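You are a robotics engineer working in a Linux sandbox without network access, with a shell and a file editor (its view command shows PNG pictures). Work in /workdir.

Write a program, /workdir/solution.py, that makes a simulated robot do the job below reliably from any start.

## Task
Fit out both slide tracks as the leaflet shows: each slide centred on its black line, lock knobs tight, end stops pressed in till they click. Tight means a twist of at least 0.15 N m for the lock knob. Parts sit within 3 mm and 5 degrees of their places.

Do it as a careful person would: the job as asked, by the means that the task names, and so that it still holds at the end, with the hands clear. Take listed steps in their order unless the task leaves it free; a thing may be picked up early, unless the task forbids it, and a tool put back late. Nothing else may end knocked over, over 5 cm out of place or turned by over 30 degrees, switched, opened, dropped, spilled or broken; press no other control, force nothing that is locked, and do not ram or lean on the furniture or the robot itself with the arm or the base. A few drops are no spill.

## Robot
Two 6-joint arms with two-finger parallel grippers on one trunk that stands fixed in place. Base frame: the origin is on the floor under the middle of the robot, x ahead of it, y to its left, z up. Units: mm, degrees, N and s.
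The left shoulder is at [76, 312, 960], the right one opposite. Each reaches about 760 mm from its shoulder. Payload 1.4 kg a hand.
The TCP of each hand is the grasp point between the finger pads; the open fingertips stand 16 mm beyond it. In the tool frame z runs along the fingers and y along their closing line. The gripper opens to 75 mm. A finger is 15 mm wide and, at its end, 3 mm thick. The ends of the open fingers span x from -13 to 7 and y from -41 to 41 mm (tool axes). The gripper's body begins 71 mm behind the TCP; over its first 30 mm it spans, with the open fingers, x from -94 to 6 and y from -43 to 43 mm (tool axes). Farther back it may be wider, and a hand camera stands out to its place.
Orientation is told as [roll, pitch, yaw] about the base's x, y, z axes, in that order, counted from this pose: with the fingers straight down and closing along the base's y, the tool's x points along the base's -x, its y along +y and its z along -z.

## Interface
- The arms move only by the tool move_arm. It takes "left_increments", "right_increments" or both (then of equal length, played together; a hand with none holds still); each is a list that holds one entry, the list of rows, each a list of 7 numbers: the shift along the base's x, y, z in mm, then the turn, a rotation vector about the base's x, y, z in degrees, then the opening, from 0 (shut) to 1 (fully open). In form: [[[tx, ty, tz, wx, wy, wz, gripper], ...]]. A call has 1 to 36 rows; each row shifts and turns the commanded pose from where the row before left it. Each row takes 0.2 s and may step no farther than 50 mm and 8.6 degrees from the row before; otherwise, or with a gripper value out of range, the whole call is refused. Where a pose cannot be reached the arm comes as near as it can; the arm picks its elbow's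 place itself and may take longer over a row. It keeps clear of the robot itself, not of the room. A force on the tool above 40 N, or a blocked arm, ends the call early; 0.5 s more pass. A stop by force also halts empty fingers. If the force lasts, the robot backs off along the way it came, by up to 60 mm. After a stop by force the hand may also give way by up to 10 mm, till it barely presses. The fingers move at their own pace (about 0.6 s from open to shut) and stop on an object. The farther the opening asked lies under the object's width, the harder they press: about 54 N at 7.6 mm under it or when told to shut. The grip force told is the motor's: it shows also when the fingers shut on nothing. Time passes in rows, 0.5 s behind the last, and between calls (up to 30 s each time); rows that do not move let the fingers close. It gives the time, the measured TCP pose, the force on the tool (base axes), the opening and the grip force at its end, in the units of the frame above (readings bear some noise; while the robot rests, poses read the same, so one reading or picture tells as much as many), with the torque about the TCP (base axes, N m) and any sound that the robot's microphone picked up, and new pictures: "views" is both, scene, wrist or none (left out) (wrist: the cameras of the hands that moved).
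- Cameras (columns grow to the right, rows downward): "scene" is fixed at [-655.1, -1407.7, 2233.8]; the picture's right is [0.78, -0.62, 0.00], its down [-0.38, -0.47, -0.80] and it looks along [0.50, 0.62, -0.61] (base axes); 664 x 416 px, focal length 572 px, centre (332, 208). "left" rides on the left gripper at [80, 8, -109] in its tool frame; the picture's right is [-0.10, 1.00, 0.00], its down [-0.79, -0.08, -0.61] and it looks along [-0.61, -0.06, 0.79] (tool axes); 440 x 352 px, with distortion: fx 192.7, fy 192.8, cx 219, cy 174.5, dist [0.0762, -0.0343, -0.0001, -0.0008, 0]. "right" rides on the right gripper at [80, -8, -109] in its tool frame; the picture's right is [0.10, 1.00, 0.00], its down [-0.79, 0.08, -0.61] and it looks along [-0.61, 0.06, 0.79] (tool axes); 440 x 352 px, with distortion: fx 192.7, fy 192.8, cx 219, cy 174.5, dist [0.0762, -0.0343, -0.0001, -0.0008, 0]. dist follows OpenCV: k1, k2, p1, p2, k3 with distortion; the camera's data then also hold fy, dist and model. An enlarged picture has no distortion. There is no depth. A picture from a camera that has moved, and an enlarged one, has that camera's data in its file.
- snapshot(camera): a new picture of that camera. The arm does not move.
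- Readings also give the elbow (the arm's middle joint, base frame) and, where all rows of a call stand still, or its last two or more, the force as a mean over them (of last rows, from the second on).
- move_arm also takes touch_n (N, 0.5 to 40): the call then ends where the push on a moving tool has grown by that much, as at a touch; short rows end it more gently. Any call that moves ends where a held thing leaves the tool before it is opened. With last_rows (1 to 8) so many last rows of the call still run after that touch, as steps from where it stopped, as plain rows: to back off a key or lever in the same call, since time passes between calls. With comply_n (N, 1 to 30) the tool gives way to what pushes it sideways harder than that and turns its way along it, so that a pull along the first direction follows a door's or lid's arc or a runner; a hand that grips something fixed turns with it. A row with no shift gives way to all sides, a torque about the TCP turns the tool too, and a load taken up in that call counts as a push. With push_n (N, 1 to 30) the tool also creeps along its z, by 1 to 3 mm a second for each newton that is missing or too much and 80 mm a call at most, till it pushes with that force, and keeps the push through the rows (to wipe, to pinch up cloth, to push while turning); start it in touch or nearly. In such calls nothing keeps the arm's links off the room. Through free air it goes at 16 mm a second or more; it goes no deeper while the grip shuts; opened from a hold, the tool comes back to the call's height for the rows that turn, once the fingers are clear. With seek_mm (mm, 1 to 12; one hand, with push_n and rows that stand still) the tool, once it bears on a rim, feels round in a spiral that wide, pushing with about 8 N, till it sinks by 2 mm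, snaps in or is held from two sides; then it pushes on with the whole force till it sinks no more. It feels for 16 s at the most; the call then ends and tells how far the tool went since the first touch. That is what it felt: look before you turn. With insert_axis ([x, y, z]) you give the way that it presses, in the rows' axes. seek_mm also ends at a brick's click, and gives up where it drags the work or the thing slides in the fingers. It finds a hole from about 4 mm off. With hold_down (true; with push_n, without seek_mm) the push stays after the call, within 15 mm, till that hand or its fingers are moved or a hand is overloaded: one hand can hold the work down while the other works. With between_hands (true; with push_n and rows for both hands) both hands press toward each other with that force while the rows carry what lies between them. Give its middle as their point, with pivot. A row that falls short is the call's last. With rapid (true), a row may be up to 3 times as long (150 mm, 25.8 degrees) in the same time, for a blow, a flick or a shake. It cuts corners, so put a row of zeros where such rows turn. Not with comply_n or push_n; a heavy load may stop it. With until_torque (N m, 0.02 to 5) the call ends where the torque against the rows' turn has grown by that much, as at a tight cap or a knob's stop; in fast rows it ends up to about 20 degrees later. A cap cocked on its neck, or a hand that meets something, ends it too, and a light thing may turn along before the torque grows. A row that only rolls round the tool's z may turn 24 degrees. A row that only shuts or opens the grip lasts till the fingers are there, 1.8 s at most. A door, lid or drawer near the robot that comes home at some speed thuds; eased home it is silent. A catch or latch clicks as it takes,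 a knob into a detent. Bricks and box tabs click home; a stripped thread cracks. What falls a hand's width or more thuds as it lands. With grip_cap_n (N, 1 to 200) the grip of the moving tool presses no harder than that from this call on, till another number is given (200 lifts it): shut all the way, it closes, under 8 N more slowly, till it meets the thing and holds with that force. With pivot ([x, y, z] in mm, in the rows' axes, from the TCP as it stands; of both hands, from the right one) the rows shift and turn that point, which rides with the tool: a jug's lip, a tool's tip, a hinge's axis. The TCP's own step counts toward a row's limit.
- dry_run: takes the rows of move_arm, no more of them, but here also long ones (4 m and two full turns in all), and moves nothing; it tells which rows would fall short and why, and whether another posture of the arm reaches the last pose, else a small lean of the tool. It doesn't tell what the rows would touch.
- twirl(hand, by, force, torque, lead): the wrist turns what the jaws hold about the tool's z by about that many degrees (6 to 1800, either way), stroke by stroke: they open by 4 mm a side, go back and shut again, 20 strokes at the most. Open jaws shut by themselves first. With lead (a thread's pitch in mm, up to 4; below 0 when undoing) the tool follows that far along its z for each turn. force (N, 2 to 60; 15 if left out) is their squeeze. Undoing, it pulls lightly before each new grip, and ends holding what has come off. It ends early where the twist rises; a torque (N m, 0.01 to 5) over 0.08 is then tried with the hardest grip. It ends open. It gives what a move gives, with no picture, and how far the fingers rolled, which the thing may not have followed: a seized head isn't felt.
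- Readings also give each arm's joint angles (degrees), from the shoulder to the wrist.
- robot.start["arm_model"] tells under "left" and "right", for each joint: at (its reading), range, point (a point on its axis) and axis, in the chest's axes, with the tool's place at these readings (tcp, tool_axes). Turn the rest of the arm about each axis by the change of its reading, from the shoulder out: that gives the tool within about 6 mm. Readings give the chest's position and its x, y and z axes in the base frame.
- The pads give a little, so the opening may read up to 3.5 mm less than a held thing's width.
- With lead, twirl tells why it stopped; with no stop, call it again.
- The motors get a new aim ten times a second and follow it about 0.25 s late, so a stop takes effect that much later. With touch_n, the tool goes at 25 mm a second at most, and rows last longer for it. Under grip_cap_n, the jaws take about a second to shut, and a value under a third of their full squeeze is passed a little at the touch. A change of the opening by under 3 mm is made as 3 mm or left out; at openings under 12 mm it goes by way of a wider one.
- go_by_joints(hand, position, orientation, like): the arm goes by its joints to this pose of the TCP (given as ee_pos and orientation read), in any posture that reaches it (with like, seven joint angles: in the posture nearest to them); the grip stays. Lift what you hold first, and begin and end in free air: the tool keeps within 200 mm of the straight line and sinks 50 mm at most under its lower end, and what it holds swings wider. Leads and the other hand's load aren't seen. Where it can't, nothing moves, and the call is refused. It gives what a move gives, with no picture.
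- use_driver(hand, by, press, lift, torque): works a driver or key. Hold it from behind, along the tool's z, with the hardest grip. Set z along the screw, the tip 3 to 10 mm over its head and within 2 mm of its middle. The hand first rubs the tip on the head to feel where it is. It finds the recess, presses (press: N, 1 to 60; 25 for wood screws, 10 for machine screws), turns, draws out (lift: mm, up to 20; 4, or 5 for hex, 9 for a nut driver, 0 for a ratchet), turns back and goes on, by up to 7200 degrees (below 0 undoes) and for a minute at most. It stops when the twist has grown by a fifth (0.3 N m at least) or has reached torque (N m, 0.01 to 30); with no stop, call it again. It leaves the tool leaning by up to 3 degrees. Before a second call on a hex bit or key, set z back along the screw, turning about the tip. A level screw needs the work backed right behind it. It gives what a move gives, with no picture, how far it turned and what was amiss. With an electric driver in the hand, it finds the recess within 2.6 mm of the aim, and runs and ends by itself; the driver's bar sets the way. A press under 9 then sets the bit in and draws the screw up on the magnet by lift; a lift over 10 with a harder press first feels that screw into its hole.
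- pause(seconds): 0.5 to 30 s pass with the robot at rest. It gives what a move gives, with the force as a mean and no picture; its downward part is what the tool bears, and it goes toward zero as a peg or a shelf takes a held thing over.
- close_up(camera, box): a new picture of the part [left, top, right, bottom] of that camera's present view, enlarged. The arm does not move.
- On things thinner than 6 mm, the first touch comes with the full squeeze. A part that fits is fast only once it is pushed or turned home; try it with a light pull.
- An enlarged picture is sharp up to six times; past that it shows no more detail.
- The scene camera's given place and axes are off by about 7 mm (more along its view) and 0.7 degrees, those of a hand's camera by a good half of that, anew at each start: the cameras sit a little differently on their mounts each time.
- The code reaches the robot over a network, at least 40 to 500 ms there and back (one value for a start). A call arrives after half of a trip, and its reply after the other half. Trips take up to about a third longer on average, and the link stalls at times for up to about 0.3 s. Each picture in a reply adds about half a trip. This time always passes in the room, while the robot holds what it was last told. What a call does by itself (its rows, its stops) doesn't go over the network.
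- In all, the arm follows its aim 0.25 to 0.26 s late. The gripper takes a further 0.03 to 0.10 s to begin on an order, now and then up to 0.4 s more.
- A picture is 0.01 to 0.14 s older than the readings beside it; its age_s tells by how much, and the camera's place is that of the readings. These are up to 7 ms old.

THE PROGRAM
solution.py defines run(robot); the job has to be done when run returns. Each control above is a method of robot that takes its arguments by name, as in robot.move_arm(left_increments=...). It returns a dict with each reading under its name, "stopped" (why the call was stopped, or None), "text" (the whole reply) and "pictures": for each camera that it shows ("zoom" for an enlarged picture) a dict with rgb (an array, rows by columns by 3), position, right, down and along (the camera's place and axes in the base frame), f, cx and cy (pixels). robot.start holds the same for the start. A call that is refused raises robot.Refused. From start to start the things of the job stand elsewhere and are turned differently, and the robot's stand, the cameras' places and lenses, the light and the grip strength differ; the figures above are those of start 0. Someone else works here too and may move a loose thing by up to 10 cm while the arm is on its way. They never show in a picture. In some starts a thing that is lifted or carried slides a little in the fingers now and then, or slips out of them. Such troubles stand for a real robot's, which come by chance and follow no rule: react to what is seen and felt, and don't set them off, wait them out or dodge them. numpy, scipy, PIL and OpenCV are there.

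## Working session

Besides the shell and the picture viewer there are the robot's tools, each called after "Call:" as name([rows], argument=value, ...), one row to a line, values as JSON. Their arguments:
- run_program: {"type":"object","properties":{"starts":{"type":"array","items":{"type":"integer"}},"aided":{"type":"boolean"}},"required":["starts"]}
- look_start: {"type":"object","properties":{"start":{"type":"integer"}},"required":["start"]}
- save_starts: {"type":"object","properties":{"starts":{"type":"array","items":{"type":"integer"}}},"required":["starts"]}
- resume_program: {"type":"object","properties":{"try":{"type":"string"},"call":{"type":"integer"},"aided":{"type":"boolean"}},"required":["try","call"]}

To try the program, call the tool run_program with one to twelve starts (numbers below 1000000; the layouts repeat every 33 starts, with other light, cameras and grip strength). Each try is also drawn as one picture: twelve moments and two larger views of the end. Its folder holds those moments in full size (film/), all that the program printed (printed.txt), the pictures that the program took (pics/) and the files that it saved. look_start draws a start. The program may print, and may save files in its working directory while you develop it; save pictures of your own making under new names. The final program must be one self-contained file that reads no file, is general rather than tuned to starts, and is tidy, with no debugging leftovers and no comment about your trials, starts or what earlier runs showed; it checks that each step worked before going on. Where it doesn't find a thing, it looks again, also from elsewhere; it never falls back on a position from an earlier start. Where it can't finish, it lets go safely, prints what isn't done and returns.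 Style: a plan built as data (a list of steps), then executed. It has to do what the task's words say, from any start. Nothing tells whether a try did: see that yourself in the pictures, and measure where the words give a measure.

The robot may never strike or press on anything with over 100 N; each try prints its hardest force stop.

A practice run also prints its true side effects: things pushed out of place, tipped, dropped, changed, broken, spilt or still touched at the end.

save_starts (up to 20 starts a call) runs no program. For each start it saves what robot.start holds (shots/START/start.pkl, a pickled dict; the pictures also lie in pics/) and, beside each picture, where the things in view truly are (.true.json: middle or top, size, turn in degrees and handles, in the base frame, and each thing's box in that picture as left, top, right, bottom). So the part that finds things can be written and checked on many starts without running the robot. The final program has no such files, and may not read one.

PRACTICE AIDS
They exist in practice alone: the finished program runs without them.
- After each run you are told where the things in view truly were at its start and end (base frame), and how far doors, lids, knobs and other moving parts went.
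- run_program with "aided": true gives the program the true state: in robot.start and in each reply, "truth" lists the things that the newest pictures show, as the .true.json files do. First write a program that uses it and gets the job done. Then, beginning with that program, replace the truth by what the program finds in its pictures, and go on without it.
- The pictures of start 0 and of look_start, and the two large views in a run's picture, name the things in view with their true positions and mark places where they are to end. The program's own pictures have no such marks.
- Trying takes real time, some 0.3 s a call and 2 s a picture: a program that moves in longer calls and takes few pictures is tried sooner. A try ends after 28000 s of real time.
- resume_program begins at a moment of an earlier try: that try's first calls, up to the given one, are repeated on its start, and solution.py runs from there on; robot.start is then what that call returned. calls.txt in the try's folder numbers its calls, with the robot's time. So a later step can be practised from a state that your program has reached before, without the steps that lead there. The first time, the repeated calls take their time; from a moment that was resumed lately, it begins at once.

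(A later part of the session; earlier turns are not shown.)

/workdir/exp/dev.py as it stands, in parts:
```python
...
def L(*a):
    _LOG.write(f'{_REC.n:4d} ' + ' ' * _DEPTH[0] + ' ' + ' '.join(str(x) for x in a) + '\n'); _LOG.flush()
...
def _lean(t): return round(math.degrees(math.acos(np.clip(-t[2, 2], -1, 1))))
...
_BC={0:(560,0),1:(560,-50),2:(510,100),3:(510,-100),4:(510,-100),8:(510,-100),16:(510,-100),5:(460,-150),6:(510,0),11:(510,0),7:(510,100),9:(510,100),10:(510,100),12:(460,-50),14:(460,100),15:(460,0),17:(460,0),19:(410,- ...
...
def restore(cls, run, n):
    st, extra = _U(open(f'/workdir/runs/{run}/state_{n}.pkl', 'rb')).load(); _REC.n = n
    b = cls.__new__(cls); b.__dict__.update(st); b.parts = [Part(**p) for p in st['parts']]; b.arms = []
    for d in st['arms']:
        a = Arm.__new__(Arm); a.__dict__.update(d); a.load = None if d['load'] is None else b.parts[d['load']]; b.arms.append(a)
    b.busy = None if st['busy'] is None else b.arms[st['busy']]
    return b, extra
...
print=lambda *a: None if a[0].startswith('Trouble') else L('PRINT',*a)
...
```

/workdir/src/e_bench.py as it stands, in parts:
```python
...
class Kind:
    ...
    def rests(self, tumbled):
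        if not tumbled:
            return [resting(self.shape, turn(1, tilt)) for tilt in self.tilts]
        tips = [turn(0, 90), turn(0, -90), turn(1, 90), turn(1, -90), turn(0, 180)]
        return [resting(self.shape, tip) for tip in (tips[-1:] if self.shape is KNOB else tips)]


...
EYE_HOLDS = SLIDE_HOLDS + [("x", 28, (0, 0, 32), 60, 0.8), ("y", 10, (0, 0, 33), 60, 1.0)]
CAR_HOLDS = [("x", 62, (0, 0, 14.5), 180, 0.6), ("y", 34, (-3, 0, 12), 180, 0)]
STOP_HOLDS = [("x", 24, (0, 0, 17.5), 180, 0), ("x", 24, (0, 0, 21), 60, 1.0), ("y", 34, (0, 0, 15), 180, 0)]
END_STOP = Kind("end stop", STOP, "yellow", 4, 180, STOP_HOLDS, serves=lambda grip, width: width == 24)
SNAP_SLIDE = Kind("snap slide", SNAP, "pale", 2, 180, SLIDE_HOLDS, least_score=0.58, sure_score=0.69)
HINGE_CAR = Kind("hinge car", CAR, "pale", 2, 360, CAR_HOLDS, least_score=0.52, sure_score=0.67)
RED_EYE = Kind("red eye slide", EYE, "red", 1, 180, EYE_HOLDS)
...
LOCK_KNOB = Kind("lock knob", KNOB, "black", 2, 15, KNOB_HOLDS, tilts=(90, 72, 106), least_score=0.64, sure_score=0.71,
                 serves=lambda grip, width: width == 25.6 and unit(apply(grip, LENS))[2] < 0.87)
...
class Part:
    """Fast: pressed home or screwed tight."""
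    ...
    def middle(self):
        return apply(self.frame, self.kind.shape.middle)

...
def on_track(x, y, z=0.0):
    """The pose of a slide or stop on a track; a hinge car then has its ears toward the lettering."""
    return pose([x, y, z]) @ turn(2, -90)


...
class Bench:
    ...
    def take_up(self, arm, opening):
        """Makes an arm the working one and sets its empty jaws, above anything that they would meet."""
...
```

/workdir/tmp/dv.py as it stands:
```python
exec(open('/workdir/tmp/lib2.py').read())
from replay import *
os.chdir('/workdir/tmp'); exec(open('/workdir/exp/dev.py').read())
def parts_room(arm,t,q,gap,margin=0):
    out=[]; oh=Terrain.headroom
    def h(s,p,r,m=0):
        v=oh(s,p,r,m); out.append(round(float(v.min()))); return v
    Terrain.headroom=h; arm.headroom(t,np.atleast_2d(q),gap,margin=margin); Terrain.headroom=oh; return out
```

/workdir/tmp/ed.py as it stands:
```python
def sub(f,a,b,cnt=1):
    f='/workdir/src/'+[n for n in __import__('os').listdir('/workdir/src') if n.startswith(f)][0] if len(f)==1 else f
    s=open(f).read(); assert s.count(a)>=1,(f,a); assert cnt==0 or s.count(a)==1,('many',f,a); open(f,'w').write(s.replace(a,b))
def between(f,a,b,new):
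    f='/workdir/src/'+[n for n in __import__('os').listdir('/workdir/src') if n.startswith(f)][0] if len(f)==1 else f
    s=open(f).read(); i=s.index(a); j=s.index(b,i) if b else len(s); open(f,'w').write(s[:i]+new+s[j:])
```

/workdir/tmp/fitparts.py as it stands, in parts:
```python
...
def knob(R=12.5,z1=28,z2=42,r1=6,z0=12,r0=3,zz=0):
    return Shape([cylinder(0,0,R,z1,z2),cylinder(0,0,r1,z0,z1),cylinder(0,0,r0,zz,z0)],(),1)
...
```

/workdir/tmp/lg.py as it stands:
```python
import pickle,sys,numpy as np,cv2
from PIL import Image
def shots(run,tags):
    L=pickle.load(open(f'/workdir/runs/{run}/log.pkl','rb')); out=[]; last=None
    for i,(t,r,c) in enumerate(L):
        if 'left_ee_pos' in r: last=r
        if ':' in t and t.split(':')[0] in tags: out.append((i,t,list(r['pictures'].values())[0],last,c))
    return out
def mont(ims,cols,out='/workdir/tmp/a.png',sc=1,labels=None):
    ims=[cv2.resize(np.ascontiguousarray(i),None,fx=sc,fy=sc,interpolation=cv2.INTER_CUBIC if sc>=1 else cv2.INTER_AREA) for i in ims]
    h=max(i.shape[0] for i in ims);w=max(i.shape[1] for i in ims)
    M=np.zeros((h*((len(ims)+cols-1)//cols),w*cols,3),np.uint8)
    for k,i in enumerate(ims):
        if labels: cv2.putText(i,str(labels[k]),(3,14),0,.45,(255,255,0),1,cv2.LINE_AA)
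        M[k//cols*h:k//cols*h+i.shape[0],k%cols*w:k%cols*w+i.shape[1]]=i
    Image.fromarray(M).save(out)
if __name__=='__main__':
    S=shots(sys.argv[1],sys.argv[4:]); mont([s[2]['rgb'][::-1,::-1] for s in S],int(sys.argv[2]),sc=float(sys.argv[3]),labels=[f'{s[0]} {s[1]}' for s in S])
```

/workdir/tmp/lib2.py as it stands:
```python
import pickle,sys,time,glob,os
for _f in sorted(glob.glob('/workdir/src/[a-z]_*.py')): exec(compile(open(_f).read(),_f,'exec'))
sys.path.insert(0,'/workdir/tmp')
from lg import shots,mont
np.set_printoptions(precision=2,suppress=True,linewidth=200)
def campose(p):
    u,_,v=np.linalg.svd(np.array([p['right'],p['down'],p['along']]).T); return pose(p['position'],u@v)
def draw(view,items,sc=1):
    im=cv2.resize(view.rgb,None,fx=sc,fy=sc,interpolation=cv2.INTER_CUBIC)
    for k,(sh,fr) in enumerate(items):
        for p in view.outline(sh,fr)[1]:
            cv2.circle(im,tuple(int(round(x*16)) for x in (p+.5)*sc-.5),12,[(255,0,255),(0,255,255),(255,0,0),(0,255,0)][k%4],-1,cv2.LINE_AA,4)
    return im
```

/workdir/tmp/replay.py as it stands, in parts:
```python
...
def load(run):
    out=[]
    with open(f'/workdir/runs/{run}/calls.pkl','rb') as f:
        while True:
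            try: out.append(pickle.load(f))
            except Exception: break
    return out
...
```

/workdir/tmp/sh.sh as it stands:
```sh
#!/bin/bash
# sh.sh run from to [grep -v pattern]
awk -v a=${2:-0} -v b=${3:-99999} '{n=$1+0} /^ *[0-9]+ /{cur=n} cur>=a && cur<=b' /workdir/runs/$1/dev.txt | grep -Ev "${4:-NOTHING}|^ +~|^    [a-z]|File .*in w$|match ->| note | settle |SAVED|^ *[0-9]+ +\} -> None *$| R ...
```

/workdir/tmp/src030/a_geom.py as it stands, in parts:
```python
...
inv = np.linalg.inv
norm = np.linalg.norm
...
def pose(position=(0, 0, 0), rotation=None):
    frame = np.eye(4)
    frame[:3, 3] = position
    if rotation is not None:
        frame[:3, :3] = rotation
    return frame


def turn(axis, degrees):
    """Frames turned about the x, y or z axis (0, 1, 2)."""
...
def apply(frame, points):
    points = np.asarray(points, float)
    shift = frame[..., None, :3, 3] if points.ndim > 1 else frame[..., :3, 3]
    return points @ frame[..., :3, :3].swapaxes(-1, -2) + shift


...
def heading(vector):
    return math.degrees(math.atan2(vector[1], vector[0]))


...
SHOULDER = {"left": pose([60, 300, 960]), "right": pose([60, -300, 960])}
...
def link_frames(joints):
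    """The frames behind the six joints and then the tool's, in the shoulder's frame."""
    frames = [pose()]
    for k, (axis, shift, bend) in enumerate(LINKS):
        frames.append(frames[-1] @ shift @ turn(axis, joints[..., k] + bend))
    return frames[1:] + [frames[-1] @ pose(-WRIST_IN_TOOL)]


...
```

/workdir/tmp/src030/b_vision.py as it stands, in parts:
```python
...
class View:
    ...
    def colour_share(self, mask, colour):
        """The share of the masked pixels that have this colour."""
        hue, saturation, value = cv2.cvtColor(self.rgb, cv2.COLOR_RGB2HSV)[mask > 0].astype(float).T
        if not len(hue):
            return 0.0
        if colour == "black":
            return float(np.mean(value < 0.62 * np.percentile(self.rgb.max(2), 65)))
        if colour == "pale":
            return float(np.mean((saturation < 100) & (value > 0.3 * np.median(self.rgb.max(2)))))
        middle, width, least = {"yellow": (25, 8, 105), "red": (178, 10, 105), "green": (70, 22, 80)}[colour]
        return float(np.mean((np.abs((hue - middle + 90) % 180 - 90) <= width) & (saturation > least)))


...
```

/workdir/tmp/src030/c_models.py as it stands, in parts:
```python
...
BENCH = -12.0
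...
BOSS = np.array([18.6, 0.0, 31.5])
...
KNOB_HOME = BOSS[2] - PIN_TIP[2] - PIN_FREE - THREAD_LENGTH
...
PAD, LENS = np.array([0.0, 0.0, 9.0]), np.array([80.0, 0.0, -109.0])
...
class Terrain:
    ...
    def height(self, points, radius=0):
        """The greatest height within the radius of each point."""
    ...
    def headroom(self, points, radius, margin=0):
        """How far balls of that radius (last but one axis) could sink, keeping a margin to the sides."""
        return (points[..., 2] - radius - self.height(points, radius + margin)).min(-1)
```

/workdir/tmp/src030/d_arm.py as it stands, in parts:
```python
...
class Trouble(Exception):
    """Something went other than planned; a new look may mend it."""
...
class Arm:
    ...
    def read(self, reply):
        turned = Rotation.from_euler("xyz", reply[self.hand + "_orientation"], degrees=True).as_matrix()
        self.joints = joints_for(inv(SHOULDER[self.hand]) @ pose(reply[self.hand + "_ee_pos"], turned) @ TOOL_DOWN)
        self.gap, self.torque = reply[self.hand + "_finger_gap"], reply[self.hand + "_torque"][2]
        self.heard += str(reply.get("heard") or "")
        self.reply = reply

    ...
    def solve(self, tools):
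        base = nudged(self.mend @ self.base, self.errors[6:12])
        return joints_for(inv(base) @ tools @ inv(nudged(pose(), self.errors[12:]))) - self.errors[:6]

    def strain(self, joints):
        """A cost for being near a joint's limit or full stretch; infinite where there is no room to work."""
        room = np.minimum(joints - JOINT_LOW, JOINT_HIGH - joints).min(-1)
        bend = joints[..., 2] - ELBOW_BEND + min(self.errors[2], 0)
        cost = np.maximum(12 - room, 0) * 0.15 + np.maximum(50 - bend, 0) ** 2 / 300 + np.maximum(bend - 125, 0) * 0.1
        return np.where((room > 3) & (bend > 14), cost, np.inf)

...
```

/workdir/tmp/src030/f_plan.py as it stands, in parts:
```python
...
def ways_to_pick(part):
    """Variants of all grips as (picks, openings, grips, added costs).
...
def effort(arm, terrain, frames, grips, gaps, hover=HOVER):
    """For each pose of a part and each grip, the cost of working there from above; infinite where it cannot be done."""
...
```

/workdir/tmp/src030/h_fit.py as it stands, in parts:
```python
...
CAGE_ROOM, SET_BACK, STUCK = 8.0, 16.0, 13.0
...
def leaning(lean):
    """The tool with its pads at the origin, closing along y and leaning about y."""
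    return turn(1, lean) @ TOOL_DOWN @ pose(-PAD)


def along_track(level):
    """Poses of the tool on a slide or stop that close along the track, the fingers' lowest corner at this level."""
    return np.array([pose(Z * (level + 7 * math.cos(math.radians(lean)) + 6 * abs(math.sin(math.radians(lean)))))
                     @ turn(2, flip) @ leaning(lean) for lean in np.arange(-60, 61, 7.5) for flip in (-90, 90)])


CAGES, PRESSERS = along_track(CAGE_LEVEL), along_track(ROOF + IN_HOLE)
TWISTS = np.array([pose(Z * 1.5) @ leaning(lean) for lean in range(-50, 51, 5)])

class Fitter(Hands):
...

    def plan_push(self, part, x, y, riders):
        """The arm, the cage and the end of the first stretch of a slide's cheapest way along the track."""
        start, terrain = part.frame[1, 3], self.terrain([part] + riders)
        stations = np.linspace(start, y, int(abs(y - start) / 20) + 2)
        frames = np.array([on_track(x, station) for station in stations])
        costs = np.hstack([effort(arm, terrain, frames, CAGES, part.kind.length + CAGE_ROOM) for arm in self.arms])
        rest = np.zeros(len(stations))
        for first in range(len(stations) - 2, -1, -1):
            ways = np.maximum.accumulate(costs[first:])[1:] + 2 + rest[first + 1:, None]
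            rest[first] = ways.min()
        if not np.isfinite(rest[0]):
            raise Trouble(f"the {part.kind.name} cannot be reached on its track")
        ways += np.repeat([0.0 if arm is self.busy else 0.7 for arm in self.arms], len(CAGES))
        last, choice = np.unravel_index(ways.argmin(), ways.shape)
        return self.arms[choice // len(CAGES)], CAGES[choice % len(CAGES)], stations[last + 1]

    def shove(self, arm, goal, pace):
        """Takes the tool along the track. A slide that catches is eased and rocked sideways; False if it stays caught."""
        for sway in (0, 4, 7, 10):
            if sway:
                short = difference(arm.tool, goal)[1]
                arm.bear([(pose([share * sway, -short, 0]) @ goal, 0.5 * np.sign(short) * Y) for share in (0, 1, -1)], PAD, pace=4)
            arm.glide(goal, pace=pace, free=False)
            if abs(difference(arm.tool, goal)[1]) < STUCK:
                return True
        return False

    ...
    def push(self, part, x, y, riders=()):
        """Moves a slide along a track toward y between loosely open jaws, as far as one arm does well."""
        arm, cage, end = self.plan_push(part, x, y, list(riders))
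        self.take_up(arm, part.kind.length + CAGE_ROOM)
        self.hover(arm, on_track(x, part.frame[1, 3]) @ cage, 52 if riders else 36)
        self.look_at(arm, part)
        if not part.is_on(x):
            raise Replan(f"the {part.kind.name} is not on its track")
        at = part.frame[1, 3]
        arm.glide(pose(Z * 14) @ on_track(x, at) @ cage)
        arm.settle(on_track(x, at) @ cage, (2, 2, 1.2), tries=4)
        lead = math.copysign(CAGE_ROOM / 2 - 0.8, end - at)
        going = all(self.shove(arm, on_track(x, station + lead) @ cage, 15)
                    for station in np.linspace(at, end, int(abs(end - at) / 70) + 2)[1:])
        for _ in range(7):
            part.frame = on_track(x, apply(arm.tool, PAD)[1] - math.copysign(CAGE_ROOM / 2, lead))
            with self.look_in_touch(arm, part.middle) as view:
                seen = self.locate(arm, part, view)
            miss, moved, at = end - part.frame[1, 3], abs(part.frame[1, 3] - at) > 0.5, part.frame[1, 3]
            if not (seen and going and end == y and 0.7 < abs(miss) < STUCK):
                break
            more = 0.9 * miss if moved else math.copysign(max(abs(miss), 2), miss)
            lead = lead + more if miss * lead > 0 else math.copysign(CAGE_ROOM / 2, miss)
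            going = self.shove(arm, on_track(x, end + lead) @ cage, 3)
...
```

View /workdir/tmp/p.png

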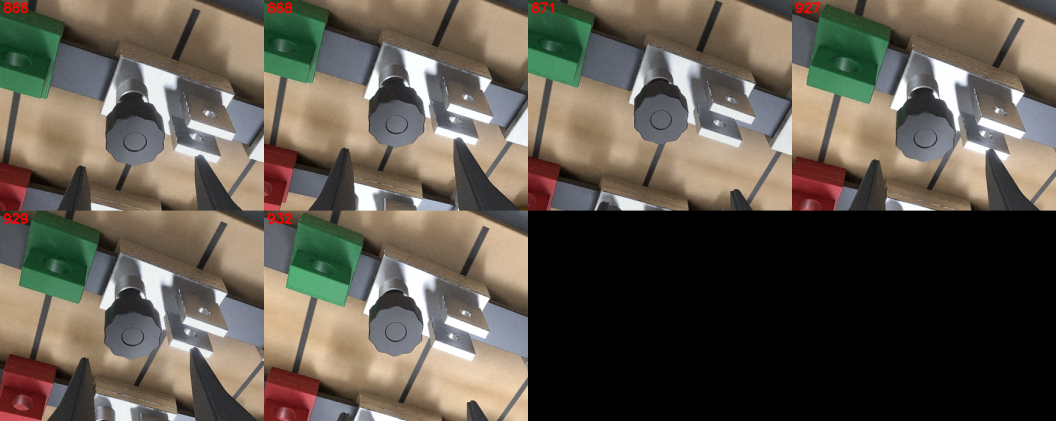

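```bash
cd /workdir && grep -h -A1 -B2 "held thing left" runs/0{28,31,32}_start*/dev.txt | grep -v "^--\|held thing" | cut -c1-190 | sed -E 's/ +/ /g' | head -40; cat > tmp/q.py <<'E'
exec(open('/workdir/tmp/lib2.py').read())
import re
for f in sorted(glob.glob('/workdir/runs/0[23][128]_start*/dev.txt')):
    ls=open(f).read().split('\n')
    for i,l in enumerate(ls):
        if 'held thing left' in l:
            m=re.search(r'False (\w) .* q\[([^\]]*)\].*dp\[([^\]]*)\]',ls[i+1])
            if not m: continue
            q=np.array(m[2].split(),float); dp=np.array(m[3].split(),float)
            t=(SHOULDER['left' if m[1]=='l' else 'right']@link_frames(q)[-1])
            print(f.split('/')[3],l[:5],(t[:3,:3].T@dp).round(1))
E
python tmp/q.py
```

```text
1002 drive -> True r t2337.1 n11 q[ 20. 61. 51. 67. -35. -86.] dq[ 0.07 -0.38 0.68 -0.13 0.01 -0.06] dp[-1.8 -0.1 0.2] at[-48.5 -23.9 66.7] F[-4.3, -1.3, -0.1] gap39.8 T0.0
1003 grip 0 grip_cap_n=35 -> True gap 24.6 force 31.2 at[-47.4 -23.1 66.4]
1005 drive -> False r t2349.5 n10 q[33. 51. 69. 43. 32. 60.] dq[ -1.02 -6.27 10.85 -15.28 -1.24 -15.01] dp[12.8 -2.3 9.6] at[-38.9 -17.5 76. ] F[-0.1, 0.0, -0.4] gap0.0 T-0.04
1140 settle -> True 
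1141 grip 0 -> True gap 23.1 force 58.0 at[ 75.1 -135.4 25.5]
1143 drive -> False r t2223.9 n2 q[ 2. 46. 77. 40. 3. 4.] dq[-0.08 0.5 0.19 -0.59 0.1 0.03] dp[ 0.2 -0.9 -4.6] at[ 75.3 -136.3 65.9] F[1.4, -0.2, 0.2] gap0.0 T0.02
1450 settle -> True 
1451 grip 0 grip_cap_n=35 -> True gap 24.8 force 31.8 at[-48. -21.9 68.4]
1453 drive -> False l t3276.3 n10 q[-28. 50. 69. 49. -4. -17.] dq[ 1.98 -0.07 -0.43 -6.04 -10.94 -63.55] dp[16.2 -6.4 3.3] at[-32.2 -25.2 70.4] F[1.1, 0.8, -0.1] gap0.0 T0.0
1457 settle -> True 
1458 grip 0 grip_cap_n=35 -> True gap 24.8 force 31.6 at[-48.3 -22.1 67.8]
1460 drive -> False l t3294.8 n10 q[-28. 50. 69. 49. -2. -11.] dq[ 1.74 0.23 -0.87 -6.11 -9.57 -57.92] dp[16. -8.2 2.9] at[-32.4 -27.1 70. ] F[0.5, 0.1, -0.6] gap0.0 T0.0
 889 drive -> True l t2056.9 n6 q[-25. 48. 74. 60. -4. -99.] dq[ 0.01 -0.05 0.28 0.23 0.08 0.08] dp[-2.3 0.9 -0.8] at[-50.5 -17.8 64.2] F[4.4, -2.0, -1.2] gap39.9 T-0.07
 890 grip 0 grip_cap_n=35 -> True gap 23.4 force 31.0 at[-49.8 -17.7 64.1]
 892 drive -> False l t2063.1 n10 q[-24. 51. 67. 58. -5. -65.] dq[ 6.15 -1.84 2.95 -1. -9.25 -109.29] dp[9.1 2.5 1.6] at[-39.1 -14.7 66.7] F[-0.6, -0.1, -0.1] gap0.0 T-0.
 896 settle -> True 
 897 grip 0 grip_cap_n=35 -> True gap 21.3 force 32.3 at[-46. -18.3 63.4]
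 899 drive -> False l t2076.2 n10 q[-25. 50. 70. 58. -5. -81.] dq[ 6.08 -3.34 6.01 -0.96 -9.14 -125.63] dp[ 6.2 -1. 0.6] at[-42. -18.2 65.7] F[-0.4, -0.2, -0.4] gap0.0 T
 818 settle -> False 
 819 grip 0 grip_cap_n=35 -> True gap 25.1 force 33.6 at[ 51.6 -21.9 70.6]
 821 drive -> False r t1820.8 n10 q[31. 48. 73. 39. 25. 54.] dq[ -1.19 -6.47 10.92 -16.22 -2.86 -23.09] dp[11.6 -3.6 9.6] at[ 56.4 -19.9 73.7] F[0.1, -0.6, 0.0] gap0.0 T0.02
 927 drive -> True l t1920.4 n6 q[ -33. 40. 87. 50. 2. -103.] dq[ 0.25 0.05 -0.16 -0.31 0.23 0.26] dp[ 2.4 -0.2 0.6] at[-45.6 -19.4 68.2] F[-0.6, 0.3, -0.9] gap40.5 T-0.02
 928 grip 0 grip_cap_n=35 -> True gap 23.8 force 32.9 at[-46. -20. 68.8]
 930 drive -> False l t1927.6 n10 q[-33. 50. 69. 55. 0. -46.] dq[ 8.22 -2.29 3.64 -4.6 -1.54 -83.84] dp[19. -2.2 1.1] at[-29. -21.4 68.6] F[0.2, 0.6, 0.0] gap0.0 T0.02
 957 drive -> True l t1966.1 n6 q[ -35. 42. 84. 54. -3. -105.] dq[-0. 0.2 -0.39 0.71 0.09 0.37] dp[-1.4 0.5 0.1] at[-49.6 -19.1 67.1] F[2.5, -0.6, -0.1] gap40.0 T-0.03
 958 grip 0 grip_cap_n=35 -> True gap 23.5 force 34.3 at[-49. -19.2 67.1]
 960 drive -> False l t1976.8 n10 q[-37. 49. 71. 50. 0. -7.] dq[ 3.06 1.15 -2.61 -2.66 -4.45 -45.88] dp[14.5 -8.4 1.5] at[-33.7 -26.4 68.5] F[-0.2, -0.3, 0.9] gap0.0 T0.0
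028_start1 1004  [-15.4   4.8  -0.7]
028_start5 1142  [ 1.1 -0.8  4.5]
028_start9 1452  [-17.4  -3.3   0.5]
028_start9 1459  [-17.9  -3.2   0.9]
032_start10  891  [-8.6 -4.1 -0.6]
032_start10  898  [-2.7 -5.7 -0.2]
032_start12  820  [-15.2   2.4  -1.8]
032_start13  929  [-18.   -6.4   0.7]
032_start13  959  [-16.8  -0.    1.4]
```

```bash
cd /workdir && python - <<'E'
exec(open('/workdir/tmp/ed.py').read())
sub('b','''        hue, saturation, value = cv2.cvtColor(self.rgb, cv2.COLOR_RGB2HSV)[mask > 0].astype(float).T
        if not len(hue):
            return 0.0
        if colour == "black":
            return float(np.mean(value < 0.62 * np.percentile(self.rgb.max(2), 65)))
''','''        hue, saturation, value = cv2.cvtColor(self.rgb, cv2.COLOR_RGB2HSV)[mask > 0].astype(float).T
        if not len(hue):
            return 0.0
        if colour == "black":
            shade = value / np.percentile(self.rgb.max(2), 65)
            return float(np.mean((shade < 0.8) & (shade * saturation < 55)))
''')
sub('h','''TWISTS = np.array([pose(Z * 1.5) @ leaning(lean) for lean in range(-50, 51, 5)])''',
'''KNOB_CAGES = pose(BOSS * X) @ along_track(KNOB_HOME - 3)
TWISTS = np.array([pose(Z * 1.5) @ leaning(lean) @ pose(4 * X) for lean in range(-50, 51, 5)])''')
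between('h','    def plan_push(','    def shove(','''    def plan_push(self, part, x, y, riders):
        """The arm, its cage and opening, and the end of the first stretch of a slide's cheapest way along the track.

        A car with too little room before or behind it is moved by its knob.
        """
        start, terrain = part.frame[1, 3], self.terrain([part] + riders)
        stations = np.linspace(start, y, int(abs(y - start) / 20) + 2)
        frames = np.array([on_track(x, station) for station in stations])
        options = [(arm, cages, length + CAGE_ROOM, cost) for arm in self.arms
                   for cages, length, cost in [(CAGES, part.kind.length, 0)] + [(KNOB_CAGES, 24.5, 3) for _ in riders]]
        costs = np.hstack([effort(arm, terrain, frames, cages, opening) + cost for arm, cages, opening, cost in options])
        rest = np.zeros(len(stations))
        for first in range(len(stations) - 2, -1, -1):
            ways = np.maximum.accumulate(costs[first:])[1:] + 2 + rest[first + 1:, None]
            rest[first] = ways.min()
        if not np.isfinite(rest[0]):
            raise Trouble(f"the {part.kind.name} cannot be reached on its track")
        ways += np.repeat([0.0 if option[0] is self.busy else 0.7 for option in options], len(CAGES))
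        last, choice = np.unravel_index(ways.argmin(), ways.shape)
        arm, cages, opening, _ = options[choice // len(CAGES)]
        return arm, cages[choice % len(CAGES)], opening, stations[last + 1]

''')
sub('h','''        arm, cage, end = self.plan_push(part, x, y, list(riders))
        self.take_up(arm, part.kind.length + CAGE_ROOM)''','''        arm, cage, opening, end = self.plan_push(part, x, y, list(riders))
        self.take_up(arm, opening)''')
sub('h','''on_track(x, apply(arm.tool, PAD)[1] - math.copysign(CAGE_ROOM / 2, lead))''','''on_track(x, apply(arm.tool, PAD)[1] + apply(cage, PAD)[0] - math.copysign(CAGE_ROOM / 2, lead))''')
E
grep -n "^BOSS\|KNOB_HOME =" src/*.py; W=170 bash tmp/sh.sh 032_start14 355 390 "drive|identify.*None" | head -20;  W=170 bash tmp/sh.sh 032_start19 395 401 "drive|identify.*None" | head; ls runs/032_start14/*.pkl runs/032_start19/*.pkl | tr '\n' ' '; cat tmp/kn.py | head -20
```

```text
src/c_models.py:9:BOSS = np.array([18.6, 0.0, 31.5])
src/c_models.py:12:KNOB_HOME = BOSS[2] - PIN_TIP[2] - PIN_FREE - THREAD_LENGTH
 356 loc right True <hinge car [49.1 1.4 -0.6][0 0 -88.5]> last 0.75/363 TRUTH d[1.1 0.4 -0.4] yaw -90.0 tilt 0
 359 loc right True <hinge car [48.8 0.3 -0.6][0 0 -88.9]> last 0.75/363 TRUTH d[0.8 0.3 -0.4] yaw -90.0 tilt 0
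 363 loc right True <hinge car [48.1 -0.1 -0.9][0 0 -90.1]> last 0.78/384 TRUTH d[0.1 -0.1 -0.8] yaw -90.0 tilt 0
 363 } -> True 
 363 STEP slide a hinge car onto the starboard track 
 363 PLAN <hinge car [172.3 -424.4 -11.8][0 0 -48.1]> right w 34 o 48 lean 30 > 30 to [60 -370 -12][0 0 -80] False 11.3s
 363 pick <hinge car [172.3 -424.4 -11.8][0 0 -48.1]> Carry { 
 364 grip 48.00 -> True gap 47.8 force 0.0 at[43.5 -1.3 73.4]
 366 loc right False <hinge car [172.3 -424.4 -11.8][0 0 -48.1]> last 0.35/293 TRUTH d[-3.7 96.6 0.4] yaw -51.0 tilt 0
 370 survey right True [172.3 -424.4 10.4] { 
 371 grip 0 -> True gap 0.0 force 40.0 at[167.3 -416.9 51.5]
 387 identify right View [188 -528 4] True -> <hinge car [174.4 -521 -11.1][0 0 -50.9]> last 0.28/344 TRUTH d[-1.6 0 1.1] yaw -51.0 tilt 0
 387 survey left True [172.3 -424.4 10.4] { 
 387 TROUBLE Replan('the hinge car was not where it had been') 
 387 PLAN none <hinge car [174.4 -521 -11.1][0 0 -50.9]>
 387 draw_nearer <hinge car [174.4 -521 -11.1][0 0 -50.9]> { 
 387 TROUBLE Trouble('the hinge car is out of reach') 
 387 recover { 
 388 grip 8.00 200 -> True gap 8.0 force 0.0 at[52.8 -362.7 164.6]
 388 PLAN none <hinge car [174.4 -521 -11.1][0 0 -50.9]>
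 395 loc right True <hinge car [48.2 0.2 -0.4][0 0 -90.4]> last 0.79/381 TRUTH d[0.2 0.2 -0.3] yaw -90.0 tilt 0
 399 loc right True <hinge car [48.3 0.2 -0.5][0 0 -90.3]> last 0.81/400 TRUTH d[0.3 0.2 -0.3] yaw -90.0 tilt 0
 399 } -> True 
 399 STEP slide a hinge car onto the starboard track 
 399 PLAN none <hinge car [-198.4 -134.6 -13.2][0 0 -79.9]>
 399 draw_nearer <hinge car [-198.4 -134.6 -13.2][0 0 -79.9]> { 
 399 TROUBLE Trouble('the hinge car is out of reach') 
 399 recover { 
 400 grip 77.80 200 -> True gap 74.9 force 0.0 at[43.8 -0.5 74.4]
 401 PLAN none <hinge car [-198.4 -134.6 -13.2][0 0 -79.9]>
runs/032_start14/calls.pkl runs/032_start14/state_0.pkl runs/032_start14/state_110.pkl runs/032_start14/state_150.pkl runs/032_start14/state_183.pkl runs/032_start14/state_245.pkl runs/032_start14/state_297.pkl runs/032_start14/state_363.pkl runs/032_start19/calls.pkl runs/032_start19/state_0.pkl runs/032_start19/state_125.pkl runs/032_start19/state_166.pkl runs/032_start19/state_198.pkl runs/032_start19/state_255.pkl runs/032_start19/state_310.pkl runs/032_start19/state_399.pkl exec(open('/workdir/tmp/dv.py').read())
# collect knob fits by replaying
got=[]; _f=fit_shape
def fit_shape(views,shape,frame,cov,*a,**k):
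    f=_f(views,shape,frame,cov,*a,**k)
    if shape is KNOB: got.append((_REC.n,views[0],f,k.get('covers',()),CUR[0].busy.camera,_REC.truth))
    return f
CUR=[None]
fk=Fake('027_start12',700); fk.i=416; _REC.attach(fk); b,ex=restore(Fitter,'027_start12',416); CUR[0]=b
try:
    for st in PLAN[9:]: _co(_REC,b,st)
except End: pass
out={}
for n,v,f,cov,cam,tr in got:
    if n not in out or f.merit>out[n][2].merit: out[n]=(n,v,f,cov,cam,tr)
keep=[dict(n=n,rgb=v.rgb,f=v.f,c=v.centre+0.5,frame=f.frame,score=f.score,cam=cam,vc=[(next(k for k,s in (('F1',FINGERS[1]),('F-1',FINGERS[-1]),('P',PALM)) if s is sh),fr) for sh,fr in v.covers],
  cov=[(next((k for k in('SNAP','CAR','EYE','STOP','KNOB','BOARD','FURNITURE') if globals()[k] is sh),None),fr) for sh,fr in cov],truth=[t for t in tr if t['name']=='lock knob']) for n,v,f,cov,cam,tr in out.values()]
pickle.dump(keep,open('/workdir/tmp/kn.pkl','wb')); sys.stdout.write(str([(k['n'],round(k['score'],2)) for k in keep]))
```

```bash
cd /workdir && ls runs/032_start14/film | tr '\n' ' '; python - <<'E'
import cv2,glob,numpy as np
a=cv2.imread(sorted(glob.glob('/workdir/runs/032_start14/film/*'))[-1]); b=cv2.imread(sorted(glob.glob('/workdir/runs/032_start19/film/*'))[-1])
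print(a.shape,b.shape)
cv2.imwrite('/workdir/tmp/p.png',np.hstack([cv2.resize(i,(640,int(640*i.shape[0]/i.shape[1]))) for i in (a,b)]))
E
```

```text
00_0s.png 01_26s.png 02_75s.png 03_104s.png 04_147s.png 05_184s.png 06_269s.png 07_336s.png 08_462s.png 09_569s.png 10_751s.png 11_800s.png (400, 640, 3) (400, 640, 3)
```

View /workdir/tmp/p.png

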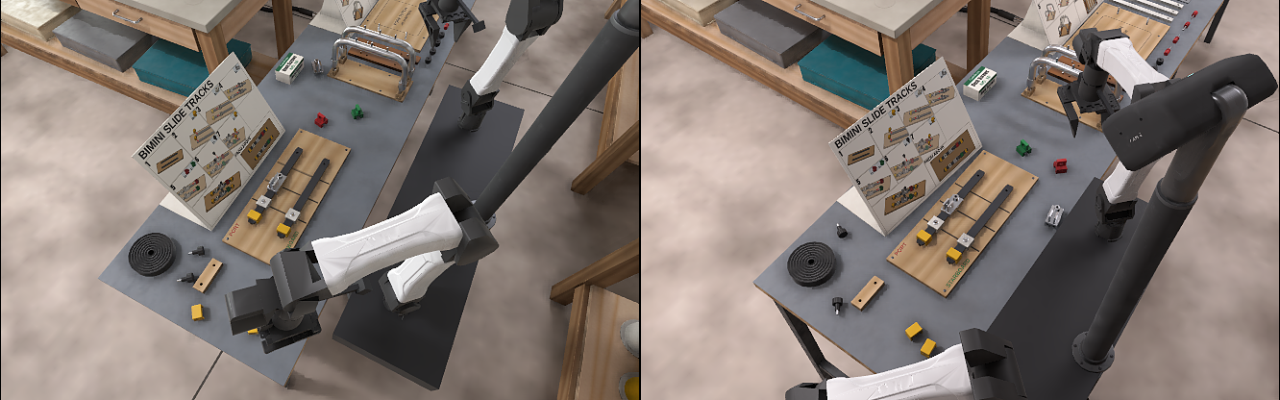

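```bash
cd /workdir && sed -n 1,12p src/c_models.py; sed -n 100,131p src/c_models.py; sed -n 62,120p src/a_geom.py
```

```text
# ---------------------------------------------------------------- the bench and the parts

BENCH = -12.0
BENCH_LOW, BENCH_HIGH = np.array([-240.0, -640.0]), np.array([335.0, 468.0])
BOARD_HALF = np.array([95.0, 230.0])
TRACK_X, TRACK_TOP, TRACK_END, STOP_Y = 48.0, 12.0, 150.0, 128.0
BOSS = np.array([18.6, 0.0, 31.5])
PIN_TIP = np.array([0.0, 0.0, -35.0])
PIN_FREE, THREAD_LENGTH = 6.5, 6.0
KNOB_HOME = BOSS[2] - PIN_TIP[2] - PIN_FREE - THREAD_LENGTH
BOOM_POINTS = np.linspace((0, 0, -125), (70, 0, -122), 6)
CAMERA_POINTS = np.array([(88, 8, -119), (88, -8, -119)])


def gripper(gap):
    return [(FINGERS[s], pose(Y * s * gap / 2)) for s in SIDES] + [(PALM, pose())]


class Terrain:
    """The height of everything on the bench, on a grid."""

    CELL, CORNER, SIZE = 2.0, np.array([-640.0, -900.0]), np.array([560, 820])

    def __init__(self, placed):
        self.maps = {0: np.full(self.SIZE, BENCH, np.float32)}
        bodies = [apply(frame, solid.corners) for shape, frame in placed for solid in shape.solids]
        for corners in sorted(bodies, key=lambda corners: corners[:, 2].max()):
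            cells = ((corners[:, :2] - self.CORNER) / self.CELL * 16)[:, ::-1].astype(np.int32)
            cv2.fillConvexPoly(self.maps[0], cv2.convexHull(np.ascontiguousarray(cells)), float(corners[:, 2].max()), shift=4)

    def height(self, points, radius=0):
        """The greatest height within the radius of each point."""
        if radius not in self.maps:
            size = 2 * int(radius / self.CELL) + 1
            kernel = cv2.getStructuringElement(cv2.MORPH_ELLIPSE if radius < 20 else cv2.MORPH_RECT, (size, size))
            self.maps[radius] = cv2.dilate(self.maps[0], kernel)
        cells = np.clip(((points[..., :2] - self.CORNER) / self.CELL + 0.5).astype(int), 0, self.SIZE - 1)
        return self.maps[radius][cells[..., 0], cells[..., 1]]

    def headroom(self, points, radius, margin=0):
        """How far balls of that radius (last but one axis) could sink, keeping a margin to the sides."""
        return (points[..., 2] - radius - self.height(points, radius + margin)).min(-1)
def nudged(frame, step):
    """The frame shifted and turned in its own axes."""
    return frame @ pose(step[:3], rot(step[3:]))


def offset(frame, other):
    """The step, in the frame's axes, that takes it to the other one."""
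    change = inv(frame) @ other
    return np.concatenate([change[:3, 3], rotvec(change)])


def difference(frame, other):
    """The shift and the turn, in the outer axes, that take a frame to the other one."""
    return np.concatenate([other[:3, 3] - frame[:3, 3], rotvec(other[:3, :3] @ frame[:3, :3].T)])


def turn_between(a, b):
    """The shortest rotation that takes direction a to direction b."""
    axis = np.cross(unit(a), unit(b))
    sine = norm(axis)
    return np.eye(3) if sine < 1e-9 else rot(axis / sine * math.degrees(math.atan2(sine, unit(a) @ unit(b))))


def heading(vector):
    return math.degrees(math.atan2(vector[1], vector[0]))


TOOL_DOWN = turn(1, 180.0)
SHOULDER = {"left": pose([60, 300, 960]), "right": pose([60, -300, 960])}
SHOULDER_OUT, UPPER_ARM, FOREARM, ELBOW_BEND, WRIST = 20.0, 264.0, 252.2, 13.76, 73.4
WRIST_IN_TOOL = np.array([-44.0, 0.0, -166.9])
LINKS = [(2, pose(), 0.0), (1, pose(X * SHOULDER_OUT), 0.0), (1, pose(Z * UPPER_ARM), -ELBOW_BEND),
         (1, pose(Z * FOREARM), ELBOW_BEND), (0, pose(Z * WRIST), 0.0), (2, pose(), 0.0)]
JOINT_LOW = np.array([-148.0, -88.0, 2.0, -88.0, -88.0, -118.0])
JOINT_HIGH = np.array([148.0, 118.0, 175.0, 88.0, 88.0, 118.0])


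def link_frames(joints):
    """The frames behind the six joints and then the tool's, in the shoulder's frame."""
    frames = [pose()]
    for k, (axis, shift, bend) in enumerate(LINKS):
        frames.append(frames[-1] @ shift @ turn(axis, joints[..., k] + bend))
    return frames[1:] + [frames[-1] @ pose(-WRIST_IN_TOOL)]


def joints_for(tool):
    """The joint angles for tool poses in the shoulder's frame; not a number beyond the arm's length."""
    x, y, z = np.moveaxis(apply(tool, WRIST_IN_TOOL), -1, 0)
    swing = np.arctan2(y, x)
    local = turn(2, -np.degrees(swing)) @ tool
    pitch = np.arctan2(local[..., 0, 2], local[..., 2, 2]) % (2 * np.pi)
    side = -np.arcsin(np.clip(local[..., 1, 2], -1, 1))
    roll = np.arctan2(local[..., 1, 0], local[..., 1, 1])
    out, up = np.hypot(x, y) - SHOULDER_OUT - WRIST * np.sin(pitch), z - WRIST * np.cos(pitch)
    cosine = (out ** 2 + up ** 2 - UPPER_ARM ** 2 - FOREARM ** 2) / (2 * UPPER_ARM * FOREARM)
    bend = np.arccos(np.where(np.abs(cosine) <= 1, cosine, np.nan))
    shoulder = np.arctan2(out, up) - np.arctan2(FOREARM * np.sin(bend), UPPER_ARM + FOREARM * cosine)
    elbow = bend + math.radians(ELBOW_BEND)
    return np.degrees(np.stack([swing, shoulder, elbow, pitch - shoulder - elbow, side, roll], axis=-1))
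```

```bash
cd /workdir && cat > tmp/why.py <<'E'
exec(open('/workdir/tmp/dv.py').read())
import builtins; P=builtins.print
def why(b,part):
    picks, openings, grips, costs = (np.array(c) for c in zip(*ways_to_pick(part)))
    ok=np.isfinite(costs).ravel(); tools=(part.frame@picks).reshape(-1,4,4)[ok]; op=openings.ravel()[ok]
    t=b.terrain()
    for arm in b.arms:
        down=-tools[:,2,2]>0.45
        q=arm.solve(tools); r=np.isfinite(arm.strain(q))&down; h=r&np.isfinite(arm.strain(arm.solve(pose(Z*45)@tools)))
        P(arm.hand,len(tools),down.sum(),'reach',r.sum(),'hover',h.sum())
        if r.any():
            room=arm.headroom(t,q[r],op[r],margin=2); idx=np.flatnonzero(r)[np.argsort(-room)[:5]]
            for i in idx: P('  ',q[i].round(),'lean',_lean(tools[i]),'op',round(op[i]),h[i],parts_room(arm,t,q[i],op[i],2))
if __name__=='__main__':
    b,_=restore(Fitter,'032_start14',363); p=[p for p in b.parts if p.kind is HINGE_CAR and not p.fitted][0]
    p.frame=pose([174.4,-521,-11.1])@turn(2,-50.9); why(b,p)
    b,_=restore(Fitter,'032_start19',399); p=[p for p in b.parts if p.kind is HINGE_CAR and not p.fitted][0]; why(b,p)
E
python tmp/why.py
```

```text
right 3456 1224 reach 198 hover 195
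   [-13.  70.  44.  40.  -5.  -8.] lean 23 op 75 True [5, -11, 32, 19, -109, -90, -106, -76, -64, 41]
   [-13.  70.  44.  40.  -5.  -8.] lean 23 op 75 True [5, -11, 32, 19, -109, -90, -106, -76, -64, 41]
   [-13.  71.  43.  40.  -5.  -8.] lean 23 op 75 True [2, -13, 29, 16, -111, -93, -109, -79, -67, 38]
   [-16.  66.  52.  35. -22. -38.] lean 30 op 75 True [-7, -12, 26, 32, -112, -104, -121, -76, -67, 43]
   [-16.  66.  52.  35. -22. -38.] lean 30 op 75 True [-10, -12, 26, 32, -112, -104, -121, -76, -67, 43]
left 3456 1224 reach 0 hover 0
right 3456 1224 reach 710 hover 699
   [ -3.  45. 121.  49.   6.  -7.] lean 38 op 75 True [2, 2, -5, -5, 0, 108, 107, 24, 110, 169]
   [ -3.  44. 120.  50.   6.  -7.] lean 38 op 75 True [4, 4, -3, -3, -10, 110, 110, 26, 112, 171]
   [ -9.  45. 119.  51.   2.  -2.] lean 38 op 75 True [-10, -9, -3, -3, 2, 110, 110, 26, 113, 170]
   [ -9.  45. 119.  51.   2.  -2.] lean 38 op 75 True [-12, -9, -3, -3, 2, 110, 110, 26, 113, 170]
   [  3.  43. 123.  48.   9. -12.] lean 38 op 75 True [-12, -12, 9, -3, -10, 110, 110, 26, 111, 172]
left 3456 1224 reach 66 hover 65
   [-84.  81.  33.  29. -37. -38.] lean 53 op 75 True [2, -161, -120, -147, -118, -142, -164, -79, -99, 14]
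   [-84.  81.  33.  29. -37. -38.] lean 53 op 75 True [2, -161, -120, -147, -118, -142, -164, -79, -99, 14]
   [-79.  73.  47.  19. -15. -17.] lean 45 op 52 True [-5, -165, 6, -144, -109, -122, -143, -70, -89, 31]
   [-79.  73.  47.  19. -15. -17.] lean 45 op 75 True [2, -165, 22, -144, -109, -122, -143, -70, -89, 31]
   [-72.  76.  40.  24.  23.  24.] lean 45 op 75 True [2, -165, 22, -144, -109, 44, 23, 54, -87, 28]
```

```bash
cd /workdir && cat tmp/t6.py | head -30; cat > tmp/cov.py <<'E'
exec(open('/workdir/tmp/dv.py').read())
import builtins,json; P=builtins.print
def bench(c):
    b,_=restore(Fitter,'032_start14',363); b.parts=[]
    b.deck=inv(pose([*c,752.]))
    for a in b.arms: a.base=b.deck@SHOULDER[a.hand]; a.errors=np.zeros(18); a.mend=pose()
    return b
def pickable(b,part,terrain=None):
    b.parts=[part]; t=b.terrain()
    picks, openings, grips, costs = (np.array(c) for c in zip(*ways_to_pick(part)))
    ok=np.isfinite(costs).ravel(); picks=np.vstack(picks)[ok]; op=openings.ravel()[ok]
    return min((effort(a,t,part.frame[None],picks,op)[0]+costs.ravel()[ok]).min() for a in b.arms)
def samples(n,seed=0):
    rng=np.random.default_rng(seed); L=[]
    for s in range(20):
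        t=json.load(open(glob.glob(f'/workdir/shots/{s}/**/*scene*.true.json',recursive=True)[0])); t=t if isinstance(t,list) else t['things']
        L+=[(x['name'],np.array(x['centre'][:2])-_BC[s]) for x in t if x['name'] in('snap slide','hinge car','eye slide','lock knob','end stop')]
    K={'snap slide':SNAP_SLIDE,'hinge car':HINGE_CAR,'eye slide':RED_EYE,'lock knob':LOCK_KNOB,'end stop':END_STOP}
    out=[]
    while len(out)<n:
        name,p=L[rng.integers(len(L))]; c=_BC[rng.integers(20)]; moved=len(out)%2
        a=rng.uniform(0,2*np.pi); p=p+moved*rng.uniform(40,100)*np.array([np.cos(a),np.sin(a)])
        k=K[name]; b=bench(c); f=pose([*p,BENCH])@turn(2,rng.uniform(0,360))@k.rests(False)[0]
        if (b.terrain().height(apply(f,k.shape.corners),6)>BENCH).any() or p[0]<-225 or p[0]>320 or p[1]>450: continue
        out.append((c,Part(k,f),moved))
    return out
if __name__=='__main__':
    bad=[0,0]; S=samples(int(sys.argv[1]),int(sys.argv[2]))
    for c,part,moved in S:
        b=bench(c)
        if not np.isfinite(pickable(b,part)):
            bad[moved]+=1; r=min(norm((part.middle-a.base[:3,3])[:2]) for a in b.arms)
            P(c,part.kind.name,part.middle[:2].round(),round(heading(part.frame[:3,2 if part.kind is LOCK_KNOB else 0])),'r',round(r),'moved'*moved)
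    P(bad,len(S))
E
export OMP_NUM_THREADS=1; time (python tmp/cov.py 300 0 > tmp/o1.txt 2>&1 & python tmp/cov.py 300 1 > tmp/o2.txt 2>&1; wait); cat tmp/o1.txt tmp/o2.txt | sort
```

```text
exec(open('/workdir/tmp/off.py').read())
import collections
b=offbench(8); b.leaflet=(LEAFLET,pose([226,-36,BENCH]))
for kind,side in ((LOCK_KNOB,1),(RED_EYE,0),(SNAP_SLIDE,0),(HINGE_CAR,0),(END_STOP,1)):
    arm=b.arms[side]
    for r in ((640,670,695) if kind in (LOCK_KNOB,RED_EYE) else (630,680)):
        o=[]
        for yaw in range(0,kind.period if kind is not LOCK_KNOB else 360,15):
            xy=arm.base[:2,3]+r*unit([1,-0.22 if side else -0.2])
            if not side: xy=np.array([xy[0],-330]); xy[0]=arm.base[0,3]+math.sqrt(r*r-(xy[1]-arm.base[1,3])**2)
            part=Part(kind,pose([*xy,BENCH])@turn(2,yaw)@kind.rests(False)[0]); b.parts=[part]; t=b.terrain()
            picks, openings, grips, costs = (np.array(c) for c in zip(*ways_to_pick(part)))
            h=effort(arm,t,part.frame[None],np.vstack(picks),openings.ravel()).reshape(costs.shape)+costs+kind.costs/2
            i=np.unravel_index(h.argmin(),h.shape)
            o.append('XX' if not np.isfinite(h.min()) else f'{h.min():.0f}/{kind.widths[i[1]]:.0f}')
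        print(kind.name[:5],r,' '.join(o),flush=True)
(510, -100) end stop [191. 274.] 174 r 653 moved
[0, 0] 300
[0, 1] 300
real	1m19.628s
user	2m8.179s
sys	0m19.457s
```

```bash
cd /workdir && python - <<'E'
exec(open('/workdir/tmp/ed.py').read())
sub('e','''CAR_HOLDS = [("x", 62, (0, 0, 14.5), 180, 0.6), ("y", 34, (-3, 0, 12), 180, 0)]''','''CAR_HOLDS = [("x", 62, (0, 0, 14.5), 180, 0.6), ("y", 34, (-3, 0, 12), 180, 0),
             ("y", 19, (-15, 0, 35), 60, 5), ("x", 23.8, (-17.3, 0, 38), 60, 6)]''')
E
python tmp/why.py | grep -A3 ^right
cat > tmp/cov2.py <<'E'
__name__='x'; exec(open('/workdir/tmp/cov.py').read())
rng=np.random.default_rng(int(sys.argv[1]))
def trial(c,k,p):
    b=bench(c); f=pose([*p,BENCH])@turn(2,rng.uniform(0,360))@k.rests(False)[0]
    if (b.terrain().height(apply(f,k.shape.corners),6)>BENCH).any(): return None
    return np.isfinite(pickable(b,Part(k,f)))
ks=[SNAP_SLIDE,HINGE_CAR,RED_EYE] if sys.argv[1]=='0' else [LOCK_KNOB,END_STOP]
R={'deck':lambda:((410,-200),(rng.uniform(-212,-190),rng.uniform(-400,400))),
   'hood':lambda:((460,100),(rng.uniform(150,220),rng.uniform(-540,-480))),
   'hoodfront':lambda:((460,0),(rng.uniform(-170,130),rng.uniform(-490,-465))),
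   'far':lambda:((560,0),(rng.uniform(150,260),rng.uniform(230,400)*rng.choice([-1,1]))),
   'leaf':lambda:((510,0),(rng.uniform(110,230),rng.uniform(200,260)*rng.choice([-1,1])))}
for k in ks:
    o=[]
    for n,g in R.items():
        r=[]
        while len(r)<25:
            c,p=g(); t=trial(c,k,p)
            if t is not None: r.append(t)
        o.append(f'{n} {25-sum(r)}')
    P(k.name,o,flush=True)
E
export OMP_NUM_THREADS=1; (python tmp/cov2.py 0 > tmp/o1.txt 2>&1 & python tmp/cov2.py 1 > tmp/o2.txt 2>&1; wait); cat tmp/o1.txt tmp/o2.txt
```

```text
right 5265 3033 reach 477 hover 450
   [   4.   70.   59.   37.   42. -104.] lean 45 op 41 True [-11, 6, 14, 14, 18, 119, 125, 55, 70, 167]
   [   3.   68.   57.   41.   35. -104.] lean 37 op 41 True [-11, 6, 16, 29, 34, 125, 128, 70, 91, 180]
   [   5.   72.   61.   32.   50. -104.] lean 52 op 41 True [-12, 6, 0, 0, 2, 105, 166, 39, 29, 145]
--
right 5265 3033 reach 1716 hover 1701
   [  0.  40. 122.  53.   4.  -4.] lean 38 op 38 True [11, 9, 18, 18, 23, 128, 131, 47, 134, 190]
   [ -0.  32. 128.  47.   3.  -5.] lean 30 op 38 True [10, 9, 33, 24, 39, 124, 7, 73, 139, 212]
   [ -1.  25. 134.  41.   2.  -7.] lean 23 op 38 True [12, 9, 42, 25, 55, 6, 4, 86, 120, 231]
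snap slide ['deck 0', 'hood 17', 'hoodfront 0', 'far 15', 'leaf 4']
hinge car ['deck 0', 'hood 13', 'hoodfront 0', 'far 6', 'leaf 1']
red eye slide ['deck 0', 'hood 8', 'hoodfront 0', 'far 8', 'leaf 0']
lock knob ['deck 0', 'hood 15', 'hoodfront 0', 'far 13', 'leaf 4']
end stop ['deck 0', 'hood 20', 'hoodfront 0', 'far 15', 'leaf 10']
```

```bash
cd /workdir && python - <<'E'
import glob,re,numpy as np
BC={0:(560,0),1:(560,-50),2:(510,100),3:(510,-100),4:(510,-100),8:(510,-100),16:(510,-100),5:(460,-150),6:(510,0),11:(510,0),7:(510,100),9:(510,100),10:(510,100),12:(460,-50),14:(460,100),15:(460,0),17:(460,0),19:(410,-200),13:(460,50),18:(510,-100)}
for f in sorted(glob.glob('runs/0[23]*_start*/dev.txt')):
    s=int(f.split('start')[1].split('/')[0])%33
    ls=open(f).read().split('\n')
    for i,l in enumerate(ls):
        m=re.search(r'^ *(\d+) +locate (\w+) <([a-z ]+) \[([^\]]*)\].*-> (False|True).*TRUTH d\[([^\]]*)\]',l)
        if m and m[5]=='False':
            p=np.array(m[4].split(),float); d=np.array(m[6].split(),float)
            if np.linalg.norm(d[:2])>15 and p[2]<5 and (abs(p[0])>95 or abs(p[1])>230):
                q=p-d; print(f.split('/')[1],m[1],m[3],p[:2].round(),'->',q[:2].round(),'dist',round(np.linalg.norm(d[:2])),'base',(q[:2]+BC[s]).round())
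E
```

```text
027_start1 273 hinge car [-169. -171.] -> [-167. -250.] dist 79 base [ 393. -300.]
028_start4 150 end stop [-158.  243.] -> [-171.  155.] dist 89 base [339.  55.]
028_start9 236 snap slide [  86. -303.] -> [ -50. -387.] dist 160 base [ 460. -287.]
028_start9 456 snap slide [ -79. -237.] -> [-196. -150.] dist 145 base [314. -50.]
028_start9 539 hinge car [-204. -126.] -> [-178.  -11.] dist 118 base [332.  89.]
030_start8 86 end stop [-29. 273.] -> [-76. 321.] dist 67 base [434. 221.]
031_start4 119 end stop [ 15. 326.] -> [-25. 360.] dist 53 base [485. 260.]
031_start8 87 end stop [-29. 273.] -> [-76. 321.] dist 67 base [434. 221.]
032_start13 280 hinge car [-128. -271.] -> [ -44. -320.] dist 97 base [ 416. -270.]
032_start14 366 hinge car [ 172. -424.] -> [ 176. -521.] dist 97 base [ 636. -421.]
032_start2 248 snap slide [-216. -452.] -> [-191. -373.] dist 83 base [ 319. -273.]
032_start5 107 end stop [-61. 270.] -> [ -8. 304.] dist 63 base [452. 154.]
```

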